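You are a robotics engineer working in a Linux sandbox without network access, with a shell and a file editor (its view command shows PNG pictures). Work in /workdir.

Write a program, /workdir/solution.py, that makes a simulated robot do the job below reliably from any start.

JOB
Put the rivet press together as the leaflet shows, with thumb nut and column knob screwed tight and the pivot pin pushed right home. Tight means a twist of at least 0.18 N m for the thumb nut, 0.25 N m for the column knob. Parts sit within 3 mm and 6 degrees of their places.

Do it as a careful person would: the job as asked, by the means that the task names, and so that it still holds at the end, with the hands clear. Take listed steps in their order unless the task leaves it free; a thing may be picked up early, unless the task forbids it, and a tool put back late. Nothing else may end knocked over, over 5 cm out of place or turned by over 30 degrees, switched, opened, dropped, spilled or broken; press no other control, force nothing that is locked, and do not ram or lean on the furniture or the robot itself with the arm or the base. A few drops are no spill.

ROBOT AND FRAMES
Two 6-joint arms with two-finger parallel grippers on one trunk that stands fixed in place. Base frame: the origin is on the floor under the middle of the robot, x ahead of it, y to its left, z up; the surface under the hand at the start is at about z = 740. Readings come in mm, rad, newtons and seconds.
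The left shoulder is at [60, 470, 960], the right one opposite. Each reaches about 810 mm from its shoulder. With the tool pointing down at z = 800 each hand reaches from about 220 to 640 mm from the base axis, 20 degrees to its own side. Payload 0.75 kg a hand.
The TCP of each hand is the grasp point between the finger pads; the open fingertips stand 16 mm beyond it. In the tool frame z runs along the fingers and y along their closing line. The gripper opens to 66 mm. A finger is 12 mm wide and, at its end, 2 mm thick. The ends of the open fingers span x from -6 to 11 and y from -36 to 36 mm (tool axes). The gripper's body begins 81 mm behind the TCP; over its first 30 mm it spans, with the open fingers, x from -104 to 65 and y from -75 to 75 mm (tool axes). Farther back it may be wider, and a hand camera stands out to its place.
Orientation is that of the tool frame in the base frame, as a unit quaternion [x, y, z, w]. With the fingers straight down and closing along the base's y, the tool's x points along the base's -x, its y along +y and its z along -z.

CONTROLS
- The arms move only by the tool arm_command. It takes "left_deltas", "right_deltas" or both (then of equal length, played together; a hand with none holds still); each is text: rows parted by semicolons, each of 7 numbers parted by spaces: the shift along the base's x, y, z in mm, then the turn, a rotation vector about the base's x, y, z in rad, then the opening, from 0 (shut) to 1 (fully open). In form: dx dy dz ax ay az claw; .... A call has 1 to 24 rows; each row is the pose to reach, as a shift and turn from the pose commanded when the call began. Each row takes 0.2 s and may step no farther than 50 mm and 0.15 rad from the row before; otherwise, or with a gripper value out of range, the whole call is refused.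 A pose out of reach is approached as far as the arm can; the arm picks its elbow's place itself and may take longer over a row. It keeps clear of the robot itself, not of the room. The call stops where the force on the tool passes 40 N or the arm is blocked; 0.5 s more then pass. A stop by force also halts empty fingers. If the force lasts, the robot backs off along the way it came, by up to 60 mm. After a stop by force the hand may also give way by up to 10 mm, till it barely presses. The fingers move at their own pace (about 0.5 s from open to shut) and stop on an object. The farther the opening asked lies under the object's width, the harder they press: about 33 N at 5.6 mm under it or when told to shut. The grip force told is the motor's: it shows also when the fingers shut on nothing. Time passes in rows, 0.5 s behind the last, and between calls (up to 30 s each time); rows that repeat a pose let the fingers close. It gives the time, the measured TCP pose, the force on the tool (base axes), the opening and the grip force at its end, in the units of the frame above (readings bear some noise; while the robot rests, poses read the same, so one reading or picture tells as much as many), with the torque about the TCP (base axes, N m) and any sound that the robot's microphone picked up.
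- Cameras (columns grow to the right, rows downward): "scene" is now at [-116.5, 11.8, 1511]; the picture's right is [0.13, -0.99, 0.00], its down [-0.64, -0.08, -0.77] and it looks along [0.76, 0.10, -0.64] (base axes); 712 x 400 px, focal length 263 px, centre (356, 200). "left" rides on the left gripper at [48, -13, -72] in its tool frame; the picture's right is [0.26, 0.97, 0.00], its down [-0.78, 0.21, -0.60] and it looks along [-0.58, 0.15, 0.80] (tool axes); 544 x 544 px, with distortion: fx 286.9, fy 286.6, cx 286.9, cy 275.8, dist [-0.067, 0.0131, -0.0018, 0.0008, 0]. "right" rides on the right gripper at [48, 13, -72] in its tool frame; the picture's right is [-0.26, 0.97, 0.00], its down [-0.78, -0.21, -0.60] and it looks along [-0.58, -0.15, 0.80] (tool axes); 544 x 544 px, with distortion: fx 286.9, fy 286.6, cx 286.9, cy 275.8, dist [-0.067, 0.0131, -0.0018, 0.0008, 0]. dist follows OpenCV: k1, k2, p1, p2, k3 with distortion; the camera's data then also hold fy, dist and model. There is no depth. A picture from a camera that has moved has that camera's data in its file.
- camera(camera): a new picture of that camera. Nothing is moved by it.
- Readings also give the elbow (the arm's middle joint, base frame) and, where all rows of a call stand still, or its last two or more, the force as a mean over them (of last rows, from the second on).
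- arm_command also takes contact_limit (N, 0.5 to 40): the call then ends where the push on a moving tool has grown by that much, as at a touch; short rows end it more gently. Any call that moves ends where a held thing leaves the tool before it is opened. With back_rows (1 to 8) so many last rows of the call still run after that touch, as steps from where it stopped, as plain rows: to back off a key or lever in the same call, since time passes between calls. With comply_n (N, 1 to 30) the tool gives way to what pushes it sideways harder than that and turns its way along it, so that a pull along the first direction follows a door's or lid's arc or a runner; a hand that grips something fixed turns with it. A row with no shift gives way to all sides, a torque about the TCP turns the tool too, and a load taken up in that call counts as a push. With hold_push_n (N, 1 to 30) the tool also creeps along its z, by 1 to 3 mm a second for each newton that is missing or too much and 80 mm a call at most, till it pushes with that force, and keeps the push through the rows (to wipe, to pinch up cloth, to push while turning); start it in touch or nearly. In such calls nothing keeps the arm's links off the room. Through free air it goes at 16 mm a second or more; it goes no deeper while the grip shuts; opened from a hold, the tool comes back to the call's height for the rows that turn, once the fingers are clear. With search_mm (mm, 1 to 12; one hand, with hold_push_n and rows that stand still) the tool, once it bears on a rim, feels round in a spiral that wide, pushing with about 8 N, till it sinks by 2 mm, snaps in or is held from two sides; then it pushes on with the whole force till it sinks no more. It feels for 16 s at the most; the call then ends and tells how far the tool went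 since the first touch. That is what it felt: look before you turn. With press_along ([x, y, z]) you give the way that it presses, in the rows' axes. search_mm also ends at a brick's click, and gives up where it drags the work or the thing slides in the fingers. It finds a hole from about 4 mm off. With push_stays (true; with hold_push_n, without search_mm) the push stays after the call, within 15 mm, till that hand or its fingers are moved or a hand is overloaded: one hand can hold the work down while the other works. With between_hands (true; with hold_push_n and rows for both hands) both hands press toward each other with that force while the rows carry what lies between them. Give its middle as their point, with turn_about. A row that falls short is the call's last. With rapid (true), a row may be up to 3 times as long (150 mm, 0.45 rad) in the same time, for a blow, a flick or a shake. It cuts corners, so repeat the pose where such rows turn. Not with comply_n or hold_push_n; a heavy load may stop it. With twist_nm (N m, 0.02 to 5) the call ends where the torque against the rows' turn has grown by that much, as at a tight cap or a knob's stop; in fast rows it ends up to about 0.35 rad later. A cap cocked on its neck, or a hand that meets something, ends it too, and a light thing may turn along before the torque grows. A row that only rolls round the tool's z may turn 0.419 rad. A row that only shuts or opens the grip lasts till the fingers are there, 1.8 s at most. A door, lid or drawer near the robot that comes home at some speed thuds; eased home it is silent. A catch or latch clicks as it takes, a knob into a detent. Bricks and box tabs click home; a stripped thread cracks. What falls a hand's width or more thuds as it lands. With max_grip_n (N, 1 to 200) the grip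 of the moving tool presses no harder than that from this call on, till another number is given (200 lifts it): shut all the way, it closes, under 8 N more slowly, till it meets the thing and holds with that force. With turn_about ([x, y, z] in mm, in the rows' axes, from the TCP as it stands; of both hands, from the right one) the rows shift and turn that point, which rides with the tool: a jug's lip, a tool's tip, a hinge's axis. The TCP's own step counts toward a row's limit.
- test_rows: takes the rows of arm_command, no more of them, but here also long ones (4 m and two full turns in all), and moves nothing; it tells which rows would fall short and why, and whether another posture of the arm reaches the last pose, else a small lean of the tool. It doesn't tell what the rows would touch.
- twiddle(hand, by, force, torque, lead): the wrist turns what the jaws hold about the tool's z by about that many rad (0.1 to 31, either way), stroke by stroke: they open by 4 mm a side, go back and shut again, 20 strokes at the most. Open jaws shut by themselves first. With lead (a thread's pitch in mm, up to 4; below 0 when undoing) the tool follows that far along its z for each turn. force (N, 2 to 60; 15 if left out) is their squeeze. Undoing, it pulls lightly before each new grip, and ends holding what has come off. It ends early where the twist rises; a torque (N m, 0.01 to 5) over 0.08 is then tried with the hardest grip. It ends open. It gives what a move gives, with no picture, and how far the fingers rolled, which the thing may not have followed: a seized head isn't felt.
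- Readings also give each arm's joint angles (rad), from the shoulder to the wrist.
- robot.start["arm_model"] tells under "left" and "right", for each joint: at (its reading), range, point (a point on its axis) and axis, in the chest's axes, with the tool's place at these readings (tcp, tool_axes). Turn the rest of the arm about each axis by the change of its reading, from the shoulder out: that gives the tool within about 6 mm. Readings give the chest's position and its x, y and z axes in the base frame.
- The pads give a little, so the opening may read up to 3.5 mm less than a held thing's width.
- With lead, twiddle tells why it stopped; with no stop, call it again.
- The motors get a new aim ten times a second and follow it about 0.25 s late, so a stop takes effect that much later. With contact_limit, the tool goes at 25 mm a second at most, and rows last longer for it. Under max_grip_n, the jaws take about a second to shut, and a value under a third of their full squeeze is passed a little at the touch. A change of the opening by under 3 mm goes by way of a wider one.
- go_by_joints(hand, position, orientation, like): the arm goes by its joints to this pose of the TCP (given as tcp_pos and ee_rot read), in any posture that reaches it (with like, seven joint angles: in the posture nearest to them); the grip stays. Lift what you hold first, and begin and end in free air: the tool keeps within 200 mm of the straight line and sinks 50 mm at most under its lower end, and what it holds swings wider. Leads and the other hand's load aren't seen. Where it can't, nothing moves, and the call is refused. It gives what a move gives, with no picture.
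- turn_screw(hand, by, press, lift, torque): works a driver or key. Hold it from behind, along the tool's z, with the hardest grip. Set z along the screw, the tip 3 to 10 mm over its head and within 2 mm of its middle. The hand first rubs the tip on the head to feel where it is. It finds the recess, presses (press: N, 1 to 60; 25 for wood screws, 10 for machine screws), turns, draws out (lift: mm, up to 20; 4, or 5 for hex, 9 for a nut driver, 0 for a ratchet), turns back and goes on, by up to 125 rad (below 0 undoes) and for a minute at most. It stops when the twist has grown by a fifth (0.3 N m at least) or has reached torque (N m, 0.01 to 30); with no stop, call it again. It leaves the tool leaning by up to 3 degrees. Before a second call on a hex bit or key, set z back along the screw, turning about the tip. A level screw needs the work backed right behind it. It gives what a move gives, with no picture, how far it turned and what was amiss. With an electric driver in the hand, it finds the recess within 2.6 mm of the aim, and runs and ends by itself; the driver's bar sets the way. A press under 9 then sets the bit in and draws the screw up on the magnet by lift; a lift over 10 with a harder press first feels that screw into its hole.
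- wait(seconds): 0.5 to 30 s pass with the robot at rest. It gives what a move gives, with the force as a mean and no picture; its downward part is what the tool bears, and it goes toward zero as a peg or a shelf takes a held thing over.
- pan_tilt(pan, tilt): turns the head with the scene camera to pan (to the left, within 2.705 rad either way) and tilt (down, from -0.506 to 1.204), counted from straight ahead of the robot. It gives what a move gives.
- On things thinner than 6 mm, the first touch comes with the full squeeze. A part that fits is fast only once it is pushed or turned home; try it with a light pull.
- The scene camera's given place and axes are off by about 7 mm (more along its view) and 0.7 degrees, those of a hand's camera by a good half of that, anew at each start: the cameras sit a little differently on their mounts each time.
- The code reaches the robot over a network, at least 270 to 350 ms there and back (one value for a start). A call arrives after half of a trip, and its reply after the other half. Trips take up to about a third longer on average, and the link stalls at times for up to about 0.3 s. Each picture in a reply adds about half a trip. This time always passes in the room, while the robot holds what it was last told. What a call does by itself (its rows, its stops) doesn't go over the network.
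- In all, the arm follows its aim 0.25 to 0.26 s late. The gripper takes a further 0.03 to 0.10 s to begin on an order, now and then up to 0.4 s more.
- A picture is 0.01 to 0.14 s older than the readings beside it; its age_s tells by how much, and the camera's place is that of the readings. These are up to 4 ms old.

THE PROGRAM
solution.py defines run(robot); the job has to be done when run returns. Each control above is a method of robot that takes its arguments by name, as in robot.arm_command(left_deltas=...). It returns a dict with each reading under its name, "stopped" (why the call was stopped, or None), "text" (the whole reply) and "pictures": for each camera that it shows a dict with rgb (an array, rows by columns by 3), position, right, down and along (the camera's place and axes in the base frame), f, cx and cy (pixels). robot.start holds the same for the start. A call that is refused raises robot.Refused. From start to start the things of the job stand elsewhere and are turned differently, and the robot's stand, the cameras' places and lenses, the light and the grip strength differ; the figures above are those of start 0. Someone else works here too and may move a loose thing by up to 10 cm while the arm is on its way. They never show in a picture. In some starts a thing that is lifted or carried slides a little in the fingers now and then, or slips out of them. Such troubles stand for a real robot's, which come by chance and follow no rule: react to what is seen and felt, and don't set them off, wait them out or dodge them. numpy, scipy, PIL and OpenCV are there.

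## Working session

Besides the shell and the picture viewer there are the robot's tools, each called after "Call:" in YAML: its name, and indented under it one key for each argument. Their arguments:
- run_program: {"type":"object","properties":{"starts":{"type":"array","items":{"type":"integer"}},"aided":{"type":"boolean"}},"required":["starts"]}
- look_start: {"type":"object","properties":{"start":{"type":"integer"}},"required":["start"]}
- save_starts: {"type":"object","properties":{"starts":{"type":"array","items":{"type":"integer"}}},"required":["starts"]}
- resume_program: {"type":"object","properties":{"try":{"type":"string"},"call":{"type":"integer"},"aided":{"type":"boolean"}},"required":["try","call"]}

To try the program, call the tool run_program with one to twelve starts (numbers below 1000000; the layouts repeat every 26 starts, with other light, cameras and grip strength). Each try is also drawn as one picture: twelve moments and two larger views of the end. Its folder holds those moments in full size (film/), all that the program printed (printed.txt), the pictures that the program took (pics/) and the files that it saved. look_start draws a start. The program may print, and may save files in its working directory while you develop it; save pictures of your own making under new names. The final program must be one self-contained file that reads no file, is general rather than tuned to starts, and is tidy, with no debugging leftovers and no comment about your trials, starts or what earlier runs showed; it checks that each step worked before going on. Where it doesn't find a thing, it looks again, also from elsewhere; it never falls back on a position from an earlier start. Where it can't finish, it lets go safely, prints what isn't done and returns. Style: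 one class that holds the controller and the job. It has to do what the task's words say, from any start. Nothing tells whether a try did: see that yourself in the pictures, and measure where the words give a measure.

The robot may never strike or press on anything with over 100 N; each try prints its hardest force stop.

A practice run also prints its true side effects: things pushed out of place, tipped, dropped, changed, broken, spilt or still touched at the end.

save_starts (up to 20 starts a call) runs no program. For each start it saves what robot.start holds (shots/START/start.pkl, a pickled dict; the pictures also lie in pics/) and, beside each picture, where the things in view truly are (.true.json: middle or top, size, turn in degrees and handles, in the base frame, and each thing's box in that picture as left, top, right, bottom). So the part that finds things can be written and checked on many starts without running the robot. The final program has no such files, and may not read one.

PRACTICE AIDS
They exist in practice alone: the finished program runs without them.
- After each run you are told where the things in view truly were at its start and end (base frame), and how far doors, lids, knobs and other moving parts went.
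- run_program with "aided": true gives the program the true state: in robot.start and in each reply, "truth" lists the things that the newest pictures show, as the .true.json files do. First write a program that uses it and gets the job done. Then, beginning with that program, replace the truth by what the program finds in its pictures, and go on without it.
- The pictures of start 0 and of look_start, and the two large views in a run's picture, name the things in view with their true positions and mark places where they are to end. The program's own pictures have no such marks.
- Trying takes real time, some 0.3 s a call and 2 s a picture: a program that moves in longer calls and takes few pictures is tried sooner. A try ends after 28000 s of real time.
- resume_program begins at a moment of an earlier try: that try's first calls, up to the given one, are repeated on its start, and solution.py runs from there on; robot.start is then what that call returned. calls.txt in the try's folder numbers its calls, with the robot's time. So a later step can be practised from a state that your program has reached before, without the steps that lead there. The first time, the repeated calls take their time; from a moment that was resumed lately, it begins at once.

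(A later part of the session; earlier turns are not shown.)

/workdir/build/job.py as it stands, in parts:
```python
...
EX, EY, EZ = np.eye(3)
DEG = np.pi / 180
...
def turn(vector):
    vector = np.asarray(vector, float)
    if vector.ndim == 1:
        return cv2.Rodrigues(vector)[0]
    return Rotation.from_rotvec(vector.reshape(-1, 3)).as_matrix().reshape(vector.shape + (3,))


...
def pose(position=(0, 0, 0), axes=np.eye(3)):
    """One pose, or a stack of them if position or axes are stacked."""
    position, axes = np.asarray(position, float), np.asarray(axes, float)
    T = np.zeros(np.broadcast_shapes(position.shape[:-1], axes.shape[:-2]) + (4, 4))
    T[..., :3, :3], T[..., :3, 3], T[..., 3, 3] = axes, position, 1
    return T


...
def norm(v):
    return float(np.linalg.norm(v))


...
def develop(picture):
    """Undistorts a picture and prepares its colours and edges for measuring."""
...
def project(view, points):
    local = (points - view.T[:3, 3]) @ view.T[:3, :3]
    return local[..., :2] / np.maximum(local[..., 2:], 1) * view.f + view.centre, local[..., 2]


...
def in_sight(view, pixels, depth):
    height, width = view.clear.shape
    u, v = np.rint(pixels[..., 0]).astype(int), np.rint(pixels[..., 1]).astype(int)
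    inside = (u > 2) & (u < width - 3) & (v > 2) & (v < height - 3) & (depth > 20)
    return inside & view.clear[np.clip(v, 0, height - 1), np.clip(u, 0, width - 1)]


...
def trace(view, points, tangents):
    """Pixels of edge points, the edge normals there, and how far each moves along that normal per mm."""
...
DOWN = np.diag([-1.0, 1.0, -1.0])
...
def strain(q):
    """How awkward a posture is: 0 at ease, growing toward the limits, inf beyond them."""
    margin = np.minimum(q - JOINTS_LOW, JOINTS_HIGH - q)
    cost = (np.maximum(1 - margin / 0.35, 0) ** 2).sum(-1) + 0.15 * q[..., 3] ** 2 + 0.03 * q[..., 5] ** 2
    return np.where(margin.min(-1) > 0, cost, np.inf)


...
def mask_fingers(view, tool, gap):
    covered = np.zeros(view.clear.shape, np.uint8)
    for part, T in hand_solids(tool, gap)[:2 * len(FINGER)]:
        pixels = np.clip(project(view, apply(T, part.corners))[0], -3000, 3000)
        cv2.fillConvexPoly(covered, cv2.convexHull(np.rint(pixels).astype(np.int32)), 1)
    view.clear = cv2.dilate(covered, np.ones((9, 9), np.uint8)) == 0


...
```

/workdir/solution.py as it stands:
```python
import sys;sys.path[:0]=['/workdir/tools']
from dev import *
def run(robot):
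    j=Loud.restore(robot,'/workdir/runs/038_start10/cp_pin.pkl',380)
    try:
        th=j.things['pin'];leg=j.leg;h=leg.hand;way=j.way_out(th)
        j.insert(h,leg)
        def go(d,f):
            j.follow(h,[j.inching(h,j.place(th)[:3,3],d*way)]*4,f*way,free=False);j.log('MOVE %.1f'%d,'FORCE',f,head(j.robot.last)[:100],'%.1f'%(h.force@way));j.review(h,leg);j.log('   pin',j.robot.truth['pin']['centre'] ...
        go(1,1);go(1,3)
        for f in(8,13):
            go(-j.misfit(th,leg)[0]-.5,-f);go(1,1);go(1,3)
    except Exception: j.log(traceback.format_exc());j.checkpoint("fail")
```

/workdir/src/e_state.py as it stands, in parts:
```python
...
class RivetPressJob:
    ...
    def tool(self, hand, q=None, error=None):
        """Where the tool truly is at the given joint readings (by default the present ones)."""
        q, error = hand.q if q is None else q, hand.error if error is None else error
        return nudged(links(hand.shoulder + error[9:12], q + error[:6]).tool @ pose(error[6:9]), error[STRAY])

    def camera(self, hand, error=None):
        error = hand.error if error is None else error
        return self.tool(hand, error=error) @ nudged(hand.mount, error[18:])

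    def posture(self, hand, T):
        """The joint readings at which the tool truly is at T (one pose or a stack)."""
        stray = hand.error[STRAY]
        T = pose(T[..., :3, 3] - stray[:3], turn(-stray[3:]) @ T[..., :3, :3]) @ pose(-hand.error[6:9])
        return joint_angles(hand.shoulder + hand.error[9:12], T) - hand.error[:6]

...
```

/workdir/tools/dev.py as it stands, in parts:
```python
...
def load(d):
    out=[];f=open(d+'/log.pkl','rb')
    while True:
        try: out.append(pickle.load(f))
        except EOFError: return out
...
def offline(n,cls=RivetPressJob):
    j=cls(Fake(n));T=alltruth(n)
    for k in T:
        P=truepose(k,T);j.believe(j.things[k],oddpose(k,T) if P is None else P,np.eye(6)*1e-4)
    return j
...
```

View /workdir/start0/pics/000_scene.png

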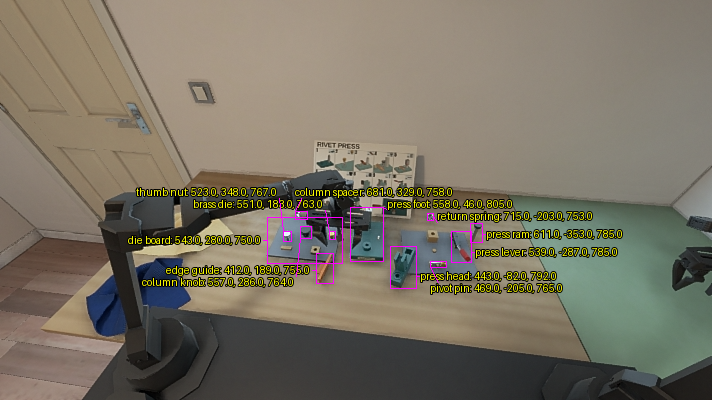

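```bash
cd /workdir; python3 tools/lay.py; cat tools/lay.py; for d in runs/007*; do stat -c '%n %w %y' $d $d/log.pkl; done; ls runs/038_start10; head -5 runs/038_start10/calls.txt; tail -3 runs/038_start10/calls.txt; ls runs/038_start10/views | wc -l; ls -l --time-style=full-iso runs/038_start10/views | sed -n '2p;$p'; df -h /workdir | tail -1; du -sh runs
```

```text
0 fo558,46,-87 di551,183,-145 gu412,189,169/90 nu523,348,-97 sp681,329,10/90 he443,-82,-112/11 kn557,286,172 sp715,-203,-27 ra611,-353,-24 le539,-287,-87 pi469,-205,165
1 fo569,80,155 di450,354,-60 gu384,425,5/5 nu517,307,77 sp394,213,-93 he363,-103,-179/90 kn678,343,95/90 sp356,140,-16 ra633,-380,-123 le543,-245,-90 pi478,-159,158
2 fo473,-70,-70 di493,76,78 gu413,253,37/8 nu508,159,-170 sp564,135,79 he545,-235,-90 kn664,123,120 sp676,-240,166 ra433,-187,3 le543,-395,-90 pi478,-309,160
3 fo569,11,-85 di397,121,65 gu402,335,47 nu507,132,176 sp700,259,-13 he604,-200,-95 kn673,134,-137/75 sp482,-113,-16 ra422,-62,74 le543,-357,-87 pi473,-275,165
4 fo502,128,125 di560,354,125 gu475,360,-90 nu635,362,168 sp626,500,-113 he677,141,5 kn667,273,-85 sp648,-41,-8 ra397,-34,82 le593,-195,-90 pi528,-109,156
5 fo443,-4,-4 di684,323,-135 gu525,367,-106/8 nu616,6,104 sp554,262,-126 he551,-165,-93 kn625,90,23/21 sp610,-313,9 ra400,-171,-167 le549,-360,-89 pi482,-275,163
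6 fo598,55,-88 di440,40,-23 gu474,483,89/6 nu546,316,-130 sp671,230,109/16 he550,-55,100 kn588,208,14 sp582,-344,170 ra535,-364,-163 le543,-245,-90 pi478,-159,162
7 fo578,-91,-98 di400,-53,-69 gu556,191,91 nu613,19,-74 sp619,266,8 he579,-206,-94 kn642,134,79 sp629,-304,161 ra404,-145,-46 le537,-395,-90 pi472,-309,163
8 fo580,-76,-94 di458,339,145 gu443,228,-141/13 nu510,26,134 sp597,359,63/90 he453,-169,-90 kn590,27,89 sp445,-121,59 ra492,-249,130 le535,-404,-93 pi474,-314,156
9 fo425,-41,86 di528,136,-122 gu419,222,-55/9 nu560,231,-15 sp566,411,104 he371,-302,-151 kn614,128,127 sp612,-58,75 ra672,-319,137 le543,-345,-90 pi478,-259,156
10 fo392,72,-117 di408,409,76 gu383,278,-150 nu512,250,138 sp467,459,-45 he607,81,-12 kn569,365,52 sp543,-99,127 ra496,-362,-4 le543,-245,-90 pi478,-159,156
11 fo583,70,-4 di387,441,-68 gu534,330,-140 nu607,234,170 sp429,151,98 he354,-34,11 kn671,309,40 sp342,-141,171 ra622,-98,127 le543,-245,-90 pi478,-159,158
12 fo557,-23,-92 di601,90,-20 gu380,162,5 nu512,109,-139 sp401,4,142 he563,-159,104 kn575,241,81 sp371,-184,-33 ra419,-81,148 le536,-351,-91 pi472,-264,162
13 fo426,-37,-77 di541,138,-162 gu559,342,12 nu524,77,33 sp385,141,172/90 he584,-183,-70 kn630,216,103 sp395,-265,-178 ra699,-351,169 le543,-345,-90 pi478,-259,161
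14 fo475,62,-80 di527,461,4 gu508,353,-37/7 nu599,315,-115 sp626,110,-46 he324,-111,29 kn637,195,17 sp554,-51,-105 ra483,-334,-78 le543,-295,-90 pi478,-209,154
15 fo566,66,-115 di549,514,-158 gu593,208,158 nu545,389,-163 sp476,316,100 he520,-89,-99 kn675,363,170 sp698,-222,-91 ra552,-344,-83 le543,-245,-90 pi478,-159,159
16 fo503,45,-88 di344,105,-37 gu379,226,35 nu583,170,-59 sp500,261,-78 he534,-90,-97 kn647,154,48 sp439,151,-6 ra549,-147,5 le512,-249,-97 pi459,-155,153
17 fo580,40,-91 di427,65,-14 gu534,230,83/22 nu561,137,107 sp700,402,9/90 he609,-122,-74 kn624,296,48 sp410,0,-63 ra336,-214,-44 le546,-299,-88 pi477,-216,165
18 fo554,-2,-98 di524,346,176 gu499,261,107/15 nu560,145,-91 sp454,114,22 he626,-452,106 kn594,277,-27 sp528,-106,-60 ra661,-122,148 le543,-345,-90 pi478,-259,156
19 fo540,-10,-74 di547,144,1 gu394,347,-141 nu553,283,18 sp627,296,-59 he506,-165,71 kn663,177,-98/74 sp513,-290,175 ra381,-247,46 le543,-345,-90 pi478,-259,160
20 fo403,186,-8 di636,491,-97 gu548,238,-80 nu561,359,45 sp385,537,-144/90 he324,-19,-19 kn663,222,82 sp579,141,-9 ra650,143,76 le543,-145,-90 pi478,-59,156
21 fo577,-9,-85 di428,394,-180 gu502,370,-132/9 nu531,110,82 sp409,102,-89 he416,-118,-84 kn617,233,143 sp377,-262,-141 ra407,14,-80 le535,-354,-95 pi478,-262,151
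22 fo541,86,-83 di377,12,179 gu447,363,-87 nu565,344,25 sp326,252,104 he521,9,82/61 kn660,252,7 sp538,-289,-157 ra555,-164,45 le524,-244,-99 pi474,-149,148
23 fo571,-13,-96 di463,99,-26 gu641,177,-88 nu546,140,43 sp325,256,119 he757,-341,-180 kn559,231,-31 sp500,-395,-174 ra435,21,4 le535,-338,-79 pi454,-266,167
24 fo467,185,74 di433,545,137 gu394,346,40 nu524,248,-91/180 sp639,442,176 he545,15,-90 kn615,348,-127 sp395,-96,-144 ra612,108,-109 le543,-145,-90 pi478,-59,160
25 fo579,-31,-166 di401,-115,-146 gu452,266,-151/14 nu546,183,-91 sp348,19,-116 he545,-185,-90 kn581,111,-71 sp438,60,13 ra634,-294,-1 le543,-345,-90 pi478,-259,160
{'name': 'press foot', 'centre': [580.0, -76.0, 805.0], 'size': [120.0, 180.0, 130.0], 'yaw': -94.0, 'tilt': 0, 'foot_top_z': [740.0, 870.0], 'box': [127, 242, 192, 354]} {'name': 'pivot pin', 'centre': [474.0, -314.0, 765.0], 'size': [18.0, 18.0, 54.0], 'yaw': 156.0, 'tilt': 90, 'foot_top_z': [756.0, 774.0]} ['press foot', 'brass die', 'edge guide', 'column spacer', 'press head', 'return spring', 'press ram', 'press lever', 'pivot pin', 'thumb nut', 'column knob', 'ram board', 'die board']
import sys;sys.path[:0]=['/workdir/tools','/workdir/src']
from ex import *
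N=['press foot','brass die','edge guide','thumb nut','column spacer','press head','column knob','return spring','press ram','press lever','pivot pin']
for s in range(26):
    T=alltruth(s)
    print(s,' '.join('%s%d,%d,%d%s'%(n.split()[1][:2],*np.round(T[n]['centre'][:2]),T[n]['yaw'],'/%d'%T[n]['tilt'] if T[n]['tilt'] and n!='pivot pin' else '') if n in T else '?' for n in N))
T=alltruth(8);print(T['press foot'],T['pivot pin'],list(T))
runs/007_start10 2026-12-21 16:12:36.234165784 +0000 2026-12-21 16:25:28.974131081 +0000
runs/007_start10/log.pkl 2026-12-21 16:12:37.342165734 +0000 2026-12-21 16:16:08.946156231 +0000
runs/007_start20 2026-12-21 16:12:36.146165788 +0000 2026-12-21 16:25:18.454131553 +0000
runs/007_start20/log.pkl 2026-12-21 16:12:37.326394029 +0000 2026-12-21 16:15:25.238158194 +0000
runs/007_start8 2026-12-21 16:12:36.034165793 +0000 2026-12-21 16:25:42.542130472 +0000
runs/007_start8/log.pkl 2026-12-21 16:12:37.310165736 +0000 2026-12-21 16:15:55.866156819 +0000
calls.txt
cp_lever.pkl
cp_lever_done.pkl
cp_pin.pkl
cp_pin_done.pkl
cp_ram.pkl
cp_ram_done.pkl
cp_spring.pkl
cp_spring_done.pkl
film
film.png
log.pkl
out.txt
pics
printed.txt
solution.py
views
1 2.3 s go_by_joints
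2 3.5 s go_by_joints
3 6.2 s arm_command
4 9.4 s arm_command
5 11.8 s arm_command
413 898.8 s arm_command
414 899.2 s camera
415 900.1 s camera
77
-rw-r--r-- 1 agent agent 903484 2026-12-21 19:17:32.012146190 +0000 0003.pkl
-rw-r--r-- 1 agent agent 908368 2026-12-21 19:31:17.693630405 +0000 0188.pkl
/dev/vda        252G  2.9G   79G   4% /
1.4G	runs
```

```bash
cd /workdir; cat tools/sheet.py tools/show.py; ls runs/015_start10/views | head -20; cat runs/015_start10/solution.py | head -40; python3 - <<'E'
import sys;sys.path[:0]=['/workdir/tools']
from dev import *
fs=sorted(glob.glob('runs/015_start10/views/*.pkl'))[:12]
ims=[pickle.load(open(f,'rb'))['pic']['rgb'][::-1,::-1,::-1] for f in fs]
cv2.imwrite('v/a.png',np.vstack([np.hstack([cv2.resize(i,(450,450),interpolation=cv2.INTER_AREA) for i in ims[k:k+4]]) for k in (0,4,8)]))
E
```

```text
import sys,cv2,numpy as np
def sheet(files,out,cols,scale=1,crop=None,rot=False,labels=None):
    ims=[]
    for i,f in enumerate(files):
        im=cv2.imread(f) if isinstance(f,str) else f.copy()
        if crop: im=im[crop[1]:crop[3],crop[0]:crop[2]]
        if rot: im=im[::-1,::-1]
        im=cv2.resize(im,None,fx=scale,fy=scale,interpolation=cv2.INTER_CUBIC if scale>=1 else cv2.INTER_AREA)
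        cv2.putText(im,str(labels[i]) if labels else (f[-28:] if isinstance(f,str) else str(i)),(3,14),0,0.45,(0,255,255),1)
        ims.append(im)
    h=max(i.shape[0] for i in ims);w=max(i.shape[1] for i in ims)
    rows=(len(ims)+cols-1)//cols
    S=np.zeros((rows*h,cols*w,3),np.uint8)
    for i,im in enumerate(ims): S[i//cols*h:i//cols*h+im.shape[0],i%cols*w:i%cols*w+im.shape[1]]=im
    cv2.imwrite(out,S)
import sys;sys.path[:0]=['/workdir/tools']
from dev import *
# show.py rundir out thing half scale cols n1 n2 ...   (thing '-' = whole picture; prefix '+' = no overlay)
run,out,thing,half,scale,cols=sys.argv[1:7];ims=[];labs=[]
plain=thing.startswith('+');thing=thing.lstrip('+').replace('_',' ')
for n in sys.argv[7:]:
    v=loadview(glob.glob(f'/workdir/runs/{run}*/views/{int(n):04d}.pkl')[0]);th=v.d['things']
    c=apply(th[thing],BODIES[thing].middle) if thing in th else None
    ims.append(overlay(v,[] if plain else [(BODIES[k],T) for k,T in th.items()],float(scale),c,int(half)));labs.append(n+v.d['hand'][0])
sheet(ims,'/workdir/v/'+out+'.png',int(cols),labels=labs)
0006.pkl
0008.pkl
0010.pkl
0012.pkl
0014.pkl
0016.pkl
0018.pkl
0021.pkl
0024.pkl
0026.pkl
0028.pkl
0030.pkl
0032.pkl
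0034.pkl
0036.pkl
0039.pkl
0042.pkl
0044.pkl
0048.pkl
0051.pkl
import sys;sys.path[:0]=['/workdir/tools']
from dev import *
SURVEY=[(400,400,990,10,-5),(420,480,1010,-90,0),(540,320,1010,-90,0),(360,160,1010,0,15),(400,130,960,-20,-20)]
def fit(j,th,leg,tag):
    h,m,r=j.misfit(th,leg);j.log('   ',tag,'h %.1f'%h,'miss',m,'turn',r/DEG,'F',th.holder.force if th.holder else '')
def run(robot):
    j=Dev(robot);j.seed()
    try:
        for h in j.hands:
            j.take_over(h);h.aim=h.read
        for h in j.hands: j.go_home(h)
        for h in j.hands:
            for x,y,z,yaw,p in SURVEY:
                j.travel(h,pose((x,h.side*y,z),turn(EZ*h.side*yaw*DEG)@turn(EY*p*DEG)@DOWN));j.look(h)
            j.log('err',h.error[:6]/DEG,h.error[6:12])
            T=pose((450,h.side*200,920),DOWN);j.travel(h,T);j.look(h)
            for a in (-1.3,1.3):
                q=h.q.copy();q[5]=j.posture(h,T)[5]+a;j.follow(h,np.linspace(h.q,q,16));j.look(h)
            j.log('err',h.error[:6]/DEG,h.error[6:12])
            j.go_home(h)
        j.checkpoint('a')
        th=j.things['die'];leg=j.plan(th)[0];h=leg.hand;j.log(legtext(leg))
        j.pick(th,leg);j.log('gap',h.gap,'inhand',d6(difference(th.T,inverse(leg.grip))))
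        d=PARTS[th.name].depth
        j.travel(h,j.station(h,leg,d+40));fit(j,th,leg,'arrive')
        j.slide(h,j.station(h,leg,d+14),5);fit(j,th,leg,'slide');j.look(h);fit(j,th,leg,'own')
        j.watch(h,np.vstack([apply(j.place(th),th.body.point[::3]),apply(j.seat(th),th.body.point[::3])+(0,0,15)]));j.look(j.other(h));fit(j,th,leg,'mate')
        j.slide(h,j.station(h,leg,d+4),2);fit(j,th,leg,'slide');j.look(h);fit(j,th,leg,'own');j.look(j.other(h));fit(j,th,leg,'mate')
        j.checkpoint('b')
        j.follow(h,j.straight(h,j.station(h,leg,d-7),1.5),free=False);fit(j,th,leg,'in');j.look(j.other(h));fit(j,th,leg,'mate')
    except Exception: j.log(traceback.format_exc())
```

View /workdir/v/a.png

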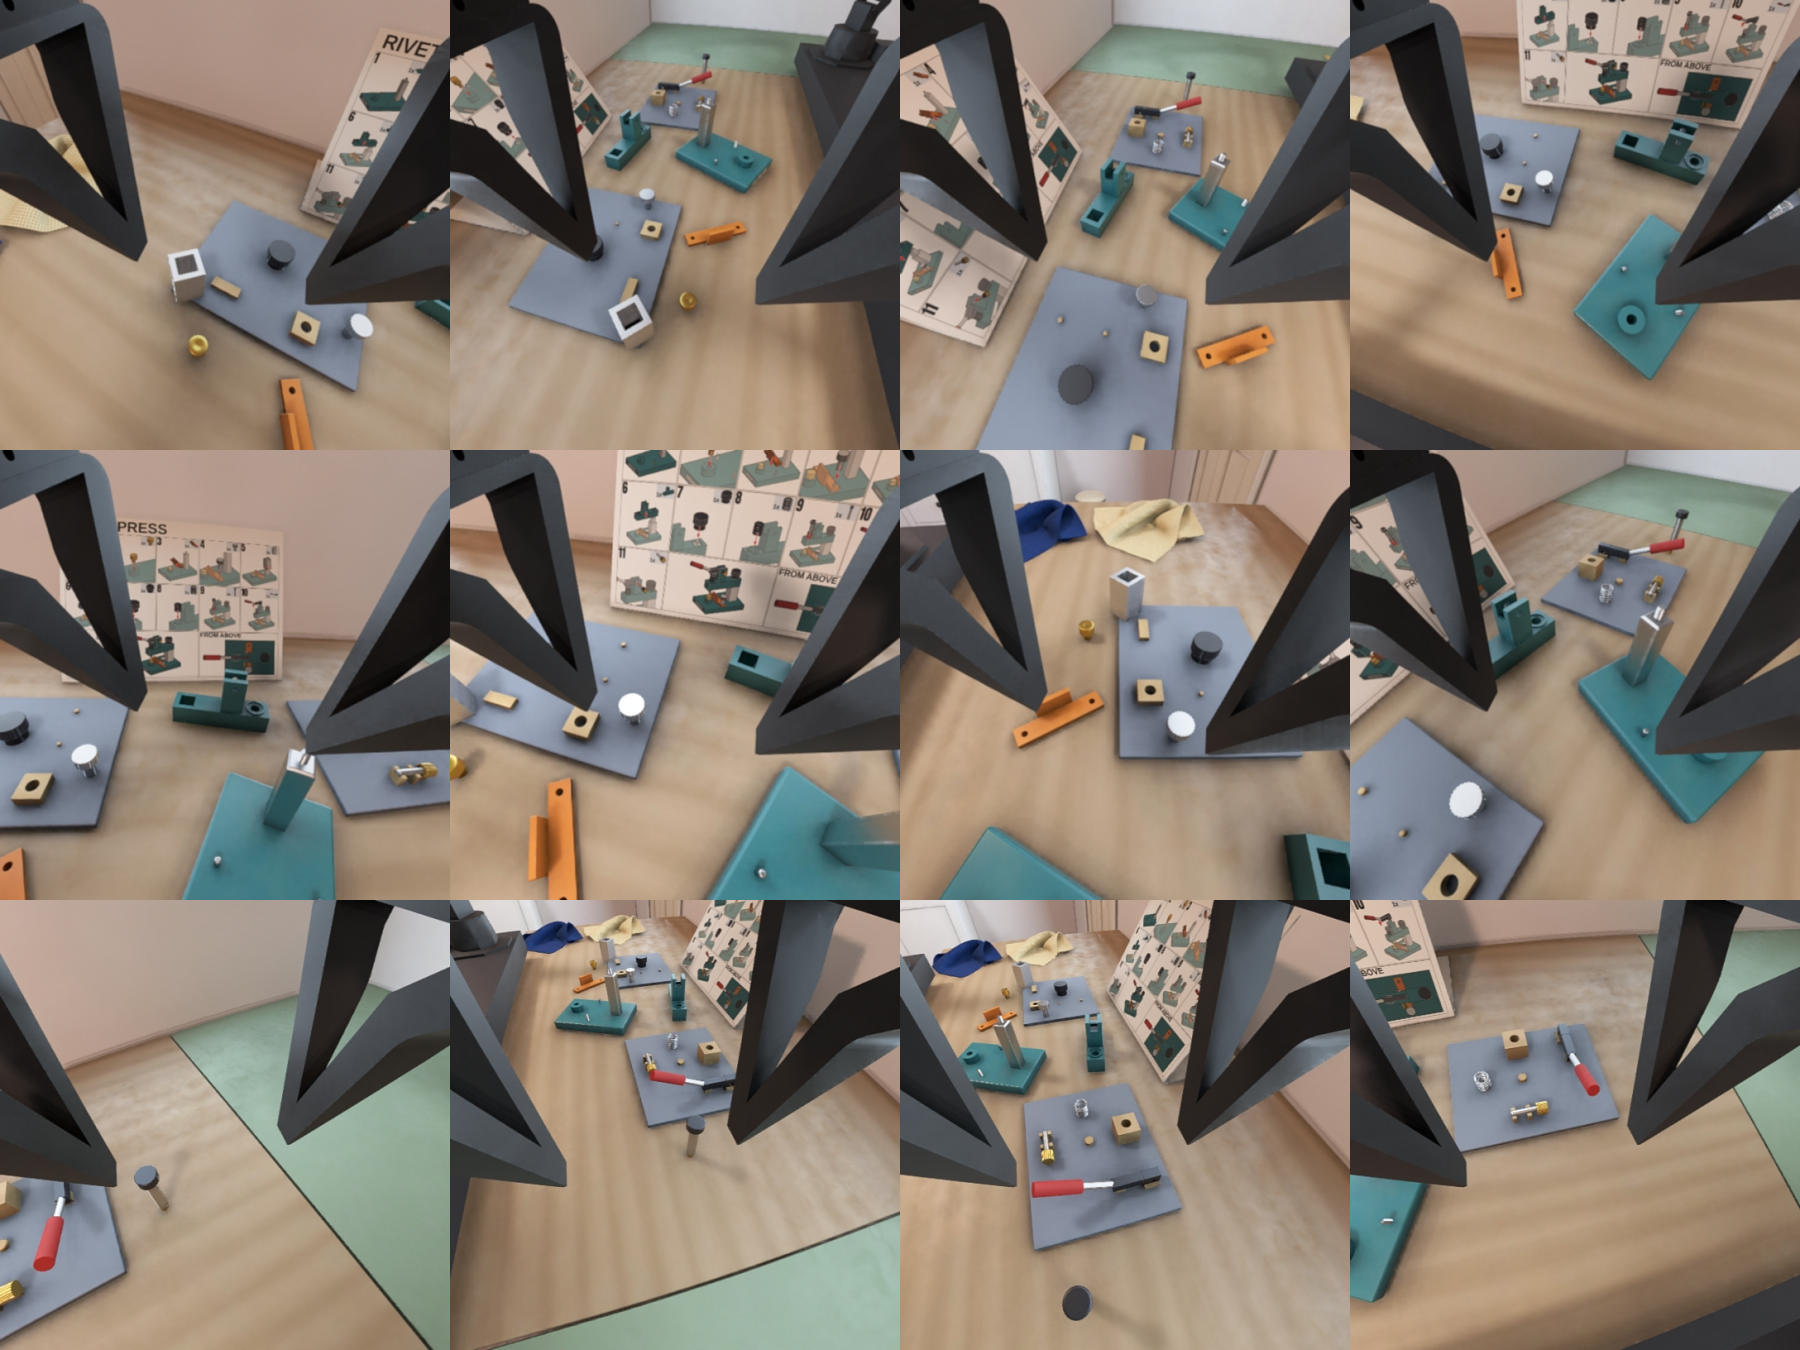

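```bash
cd /workdir; python3 - <<'E'
import json,glob,pickle,numpy as np
for s in (0,3,5,17,20,23):
    seen={}
    for f in glob.glob(f'shots/{s}/pics/*.true.json'):
        for t in json.load(open(f))['things']: seen[t['name']]=t
    print(s,[(n,t['centre'],t['size'],t['yaw'],t.get('tilt')) for n,t in seen.items() if not any(k in n for k in ('press','die','guide','spacer','spring','pin','nut','knob','board'))])
for s in range(26):
    d=pickle.load(open(f'shots/{s}/start.pkl','rb'));print(s,d['left_tcp_pos'],d['right_tcp_pos'],end='; ')
E
cat > /tmp/cov.py <<'E'
import sys;sys.path[:0]=['/workdir/tools']
from dev import *
j=offline(10);h=j.hands[0]
v=develop(j.robot.start['pictures']['left']);v.T=j.camera(h);mask_fingers(v,j.tool(h),66)
G=np.array([(x,y,755.) for x in range(300,781,20) for y in range(-580,581,20)])
C=[]
for x in range(300,601,50):
 for y in range(60,561,50):
  for z in (960,1010):
   for yaw in (-120,-90,-60,-30,0,30,60,90):
    for p in(-20,0,15,30):
      T=pose((x,y,z),turn(EZ*yaw*DEG)@turn(EY*p*DEG)@DOWN);q=j.posture(h,T)
      if strain(q)<.5 and q[2]>.9 and (T@h.mount)[0,3]>255: C.append((x,y,z,yaw,p))
print(len(C))
def info(c):
    x,y,z,yaw,p=c;T=pose((x,y,z),turn(EZ*yaw*DEG)@turn(EY*p*DEG)@DOWN);v.T=T@h.mount
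    out=[]
    for m in (1,-1):
        P=G*(1,m,1);ok=in_sight(v,*project(v,P));r=P-v.T[:3,3];d=np.linalg.norm(r,axis=1);u=r/d[:,None]*(1,m,1)
        w=ok*np.minimum((350/d)**2,1)*(d<560);out.append((w[:,None,None]*(np.eye(3)-u[:,:,None]*u[:,None,:])).astype(np.float32))
    return out[0]+out[1]
I=[info(c) for c in C]
wt=np.where(np.abs(G[:,1])>500,.5,1)*np.where(G[:,0]>720,.5,1)
def val(M): return (wt*-1/(np.linalg.det(M+.03*np.eye(3))**(1/3)+.1)).mean()
for N in (6,):
    S=[]
    for it in range(N*3):
        if len(S)==N: S.pop(0)
        M=sum((I[k] for k in S),np.zeros_like(I[0]));S.append(int(np.argmax([val(M+i) for i in I])))
    M=sum(I[k] for k in S);print([C[k] for k in S],val(M))
    n=(np.trace(M,axis1=1,axis2=2)/2).reshape(25,-1)
    for r in n[::-2]: print(''.join('%d'%min(9,round(a)) for a in r[::-1]))
E
python3 /tmp/cov.py
```

```text
0 []
3 []
5 []
17 []
20 []
23 []
0 [334.7, 114.7, 993.4] [317.0, -724.5, 974.0]; 1 [313.7, 164.8, 1052.2] [332.4, -123.0, 1051.6]; 2 [344.2, 83.4, 1011.4] [352.6, -225.5, 1065.8]; 3 [331.3, 125.4, 1020.8] [270.0, -104.4, 1072.2]; 4 [373.3, 327.8, 1091.5] [350.0, -49.8, 963.7]; 5 [323.7, 143.0, 1025.7] [388.3, -154.2, 964.3]; 6 [366.4, 202.1, 1002.6] [336.0, -112.4, 1027.1]; 7 [355.9, 676.6, 952.8] [310.8, -170.1, 1071.1]; 8 [277.0, 86.9, 1055.7] [365.1, -204.5, 1018.4]; 9 [275.9, 91.0, 1053.8] [444.6, -281.7, 987.2]; 10 [396.1, 232.2, 1005.1] [335.7, -113.0, 1002.2]; 11 [372.1, 191.5, 1010.2] [346.3, -73.6, 1020.2]; 12 [325.3, 140.7, 1020.1] [318.3, -155.7, 1031.0]; 13 [280.0, 76.2, 1075.6] [303.0, -737.9, 980.6]; 14 [384.3, 164.3, 987.9] [324.7, -140.9, 1026.3]; 15 [369.4, 196.2, 1021.7] [333.3, -711.5, 1061.1]; 16 [317.2, 157.7, 1029.7] [336.7, -109.5, 1039.3]; 17 [371.0, 193.5, 1000.5] [368.2, -197.8, 994.0]; 18 [335.0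, 113.0, 997.0] [415.7, -237.0, 1003.2]; 19 [339.9, 704.3, 1070.4] [331.9, -123.9, 1042.8]; 20 [398.9, 336.2, 1050.3] [343.9, -83.3, 996.9]; 21 [312.2, 167.5, 1076.6] [271.6, -101.7, 1061.1]; 22 [311.2, 169.9, 1071.3] [331.3, -125.1, 1051.3]; 23 [324.7, 143.1, 1008.2] [263.2, -122.1, 1087.7]; 24 [397.5, 277.2, 1050.1] [349.9, -52.0, 996.4]; 25 [344.1, 83.0, 1015.0] [296.9, -745.6, 1033.0]; 3282
[(450, 260, 1010, -90, 30), (400, 410, 960, -30, 15), (550, 460, 960, -90, 15), (400, 110, 960, 0, 15), (550, 510, 960, -120, 0), (550, 210, 1010, 90, 30)] -0.5091927816771926
11111122122222221111222222221112222222211112222222122111111
12222333222222222222222222322122322222222222222222233322221
22333443222343322222233223233433232233222222334322234433322
23333444444344322222233344333433344333222222344344444433332
13333444443334333333444444335453344444433333343334444433331
23333444455555545555554444344544344445555554555555444433332
23333444555555555555544444444344444444555555555555544433332
34333445555555555554444444444344444444445555555555554433343
23444443444555555344444444443334444444444355555544434444432
23343334444445433344344555554345555544344333454444443334332
22333333244443333332234455555555555443223333334444233333322
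22332333323334333321133344444444444333112333343332333323322
12211122222233333221122233344444333222112233333222222111221
```

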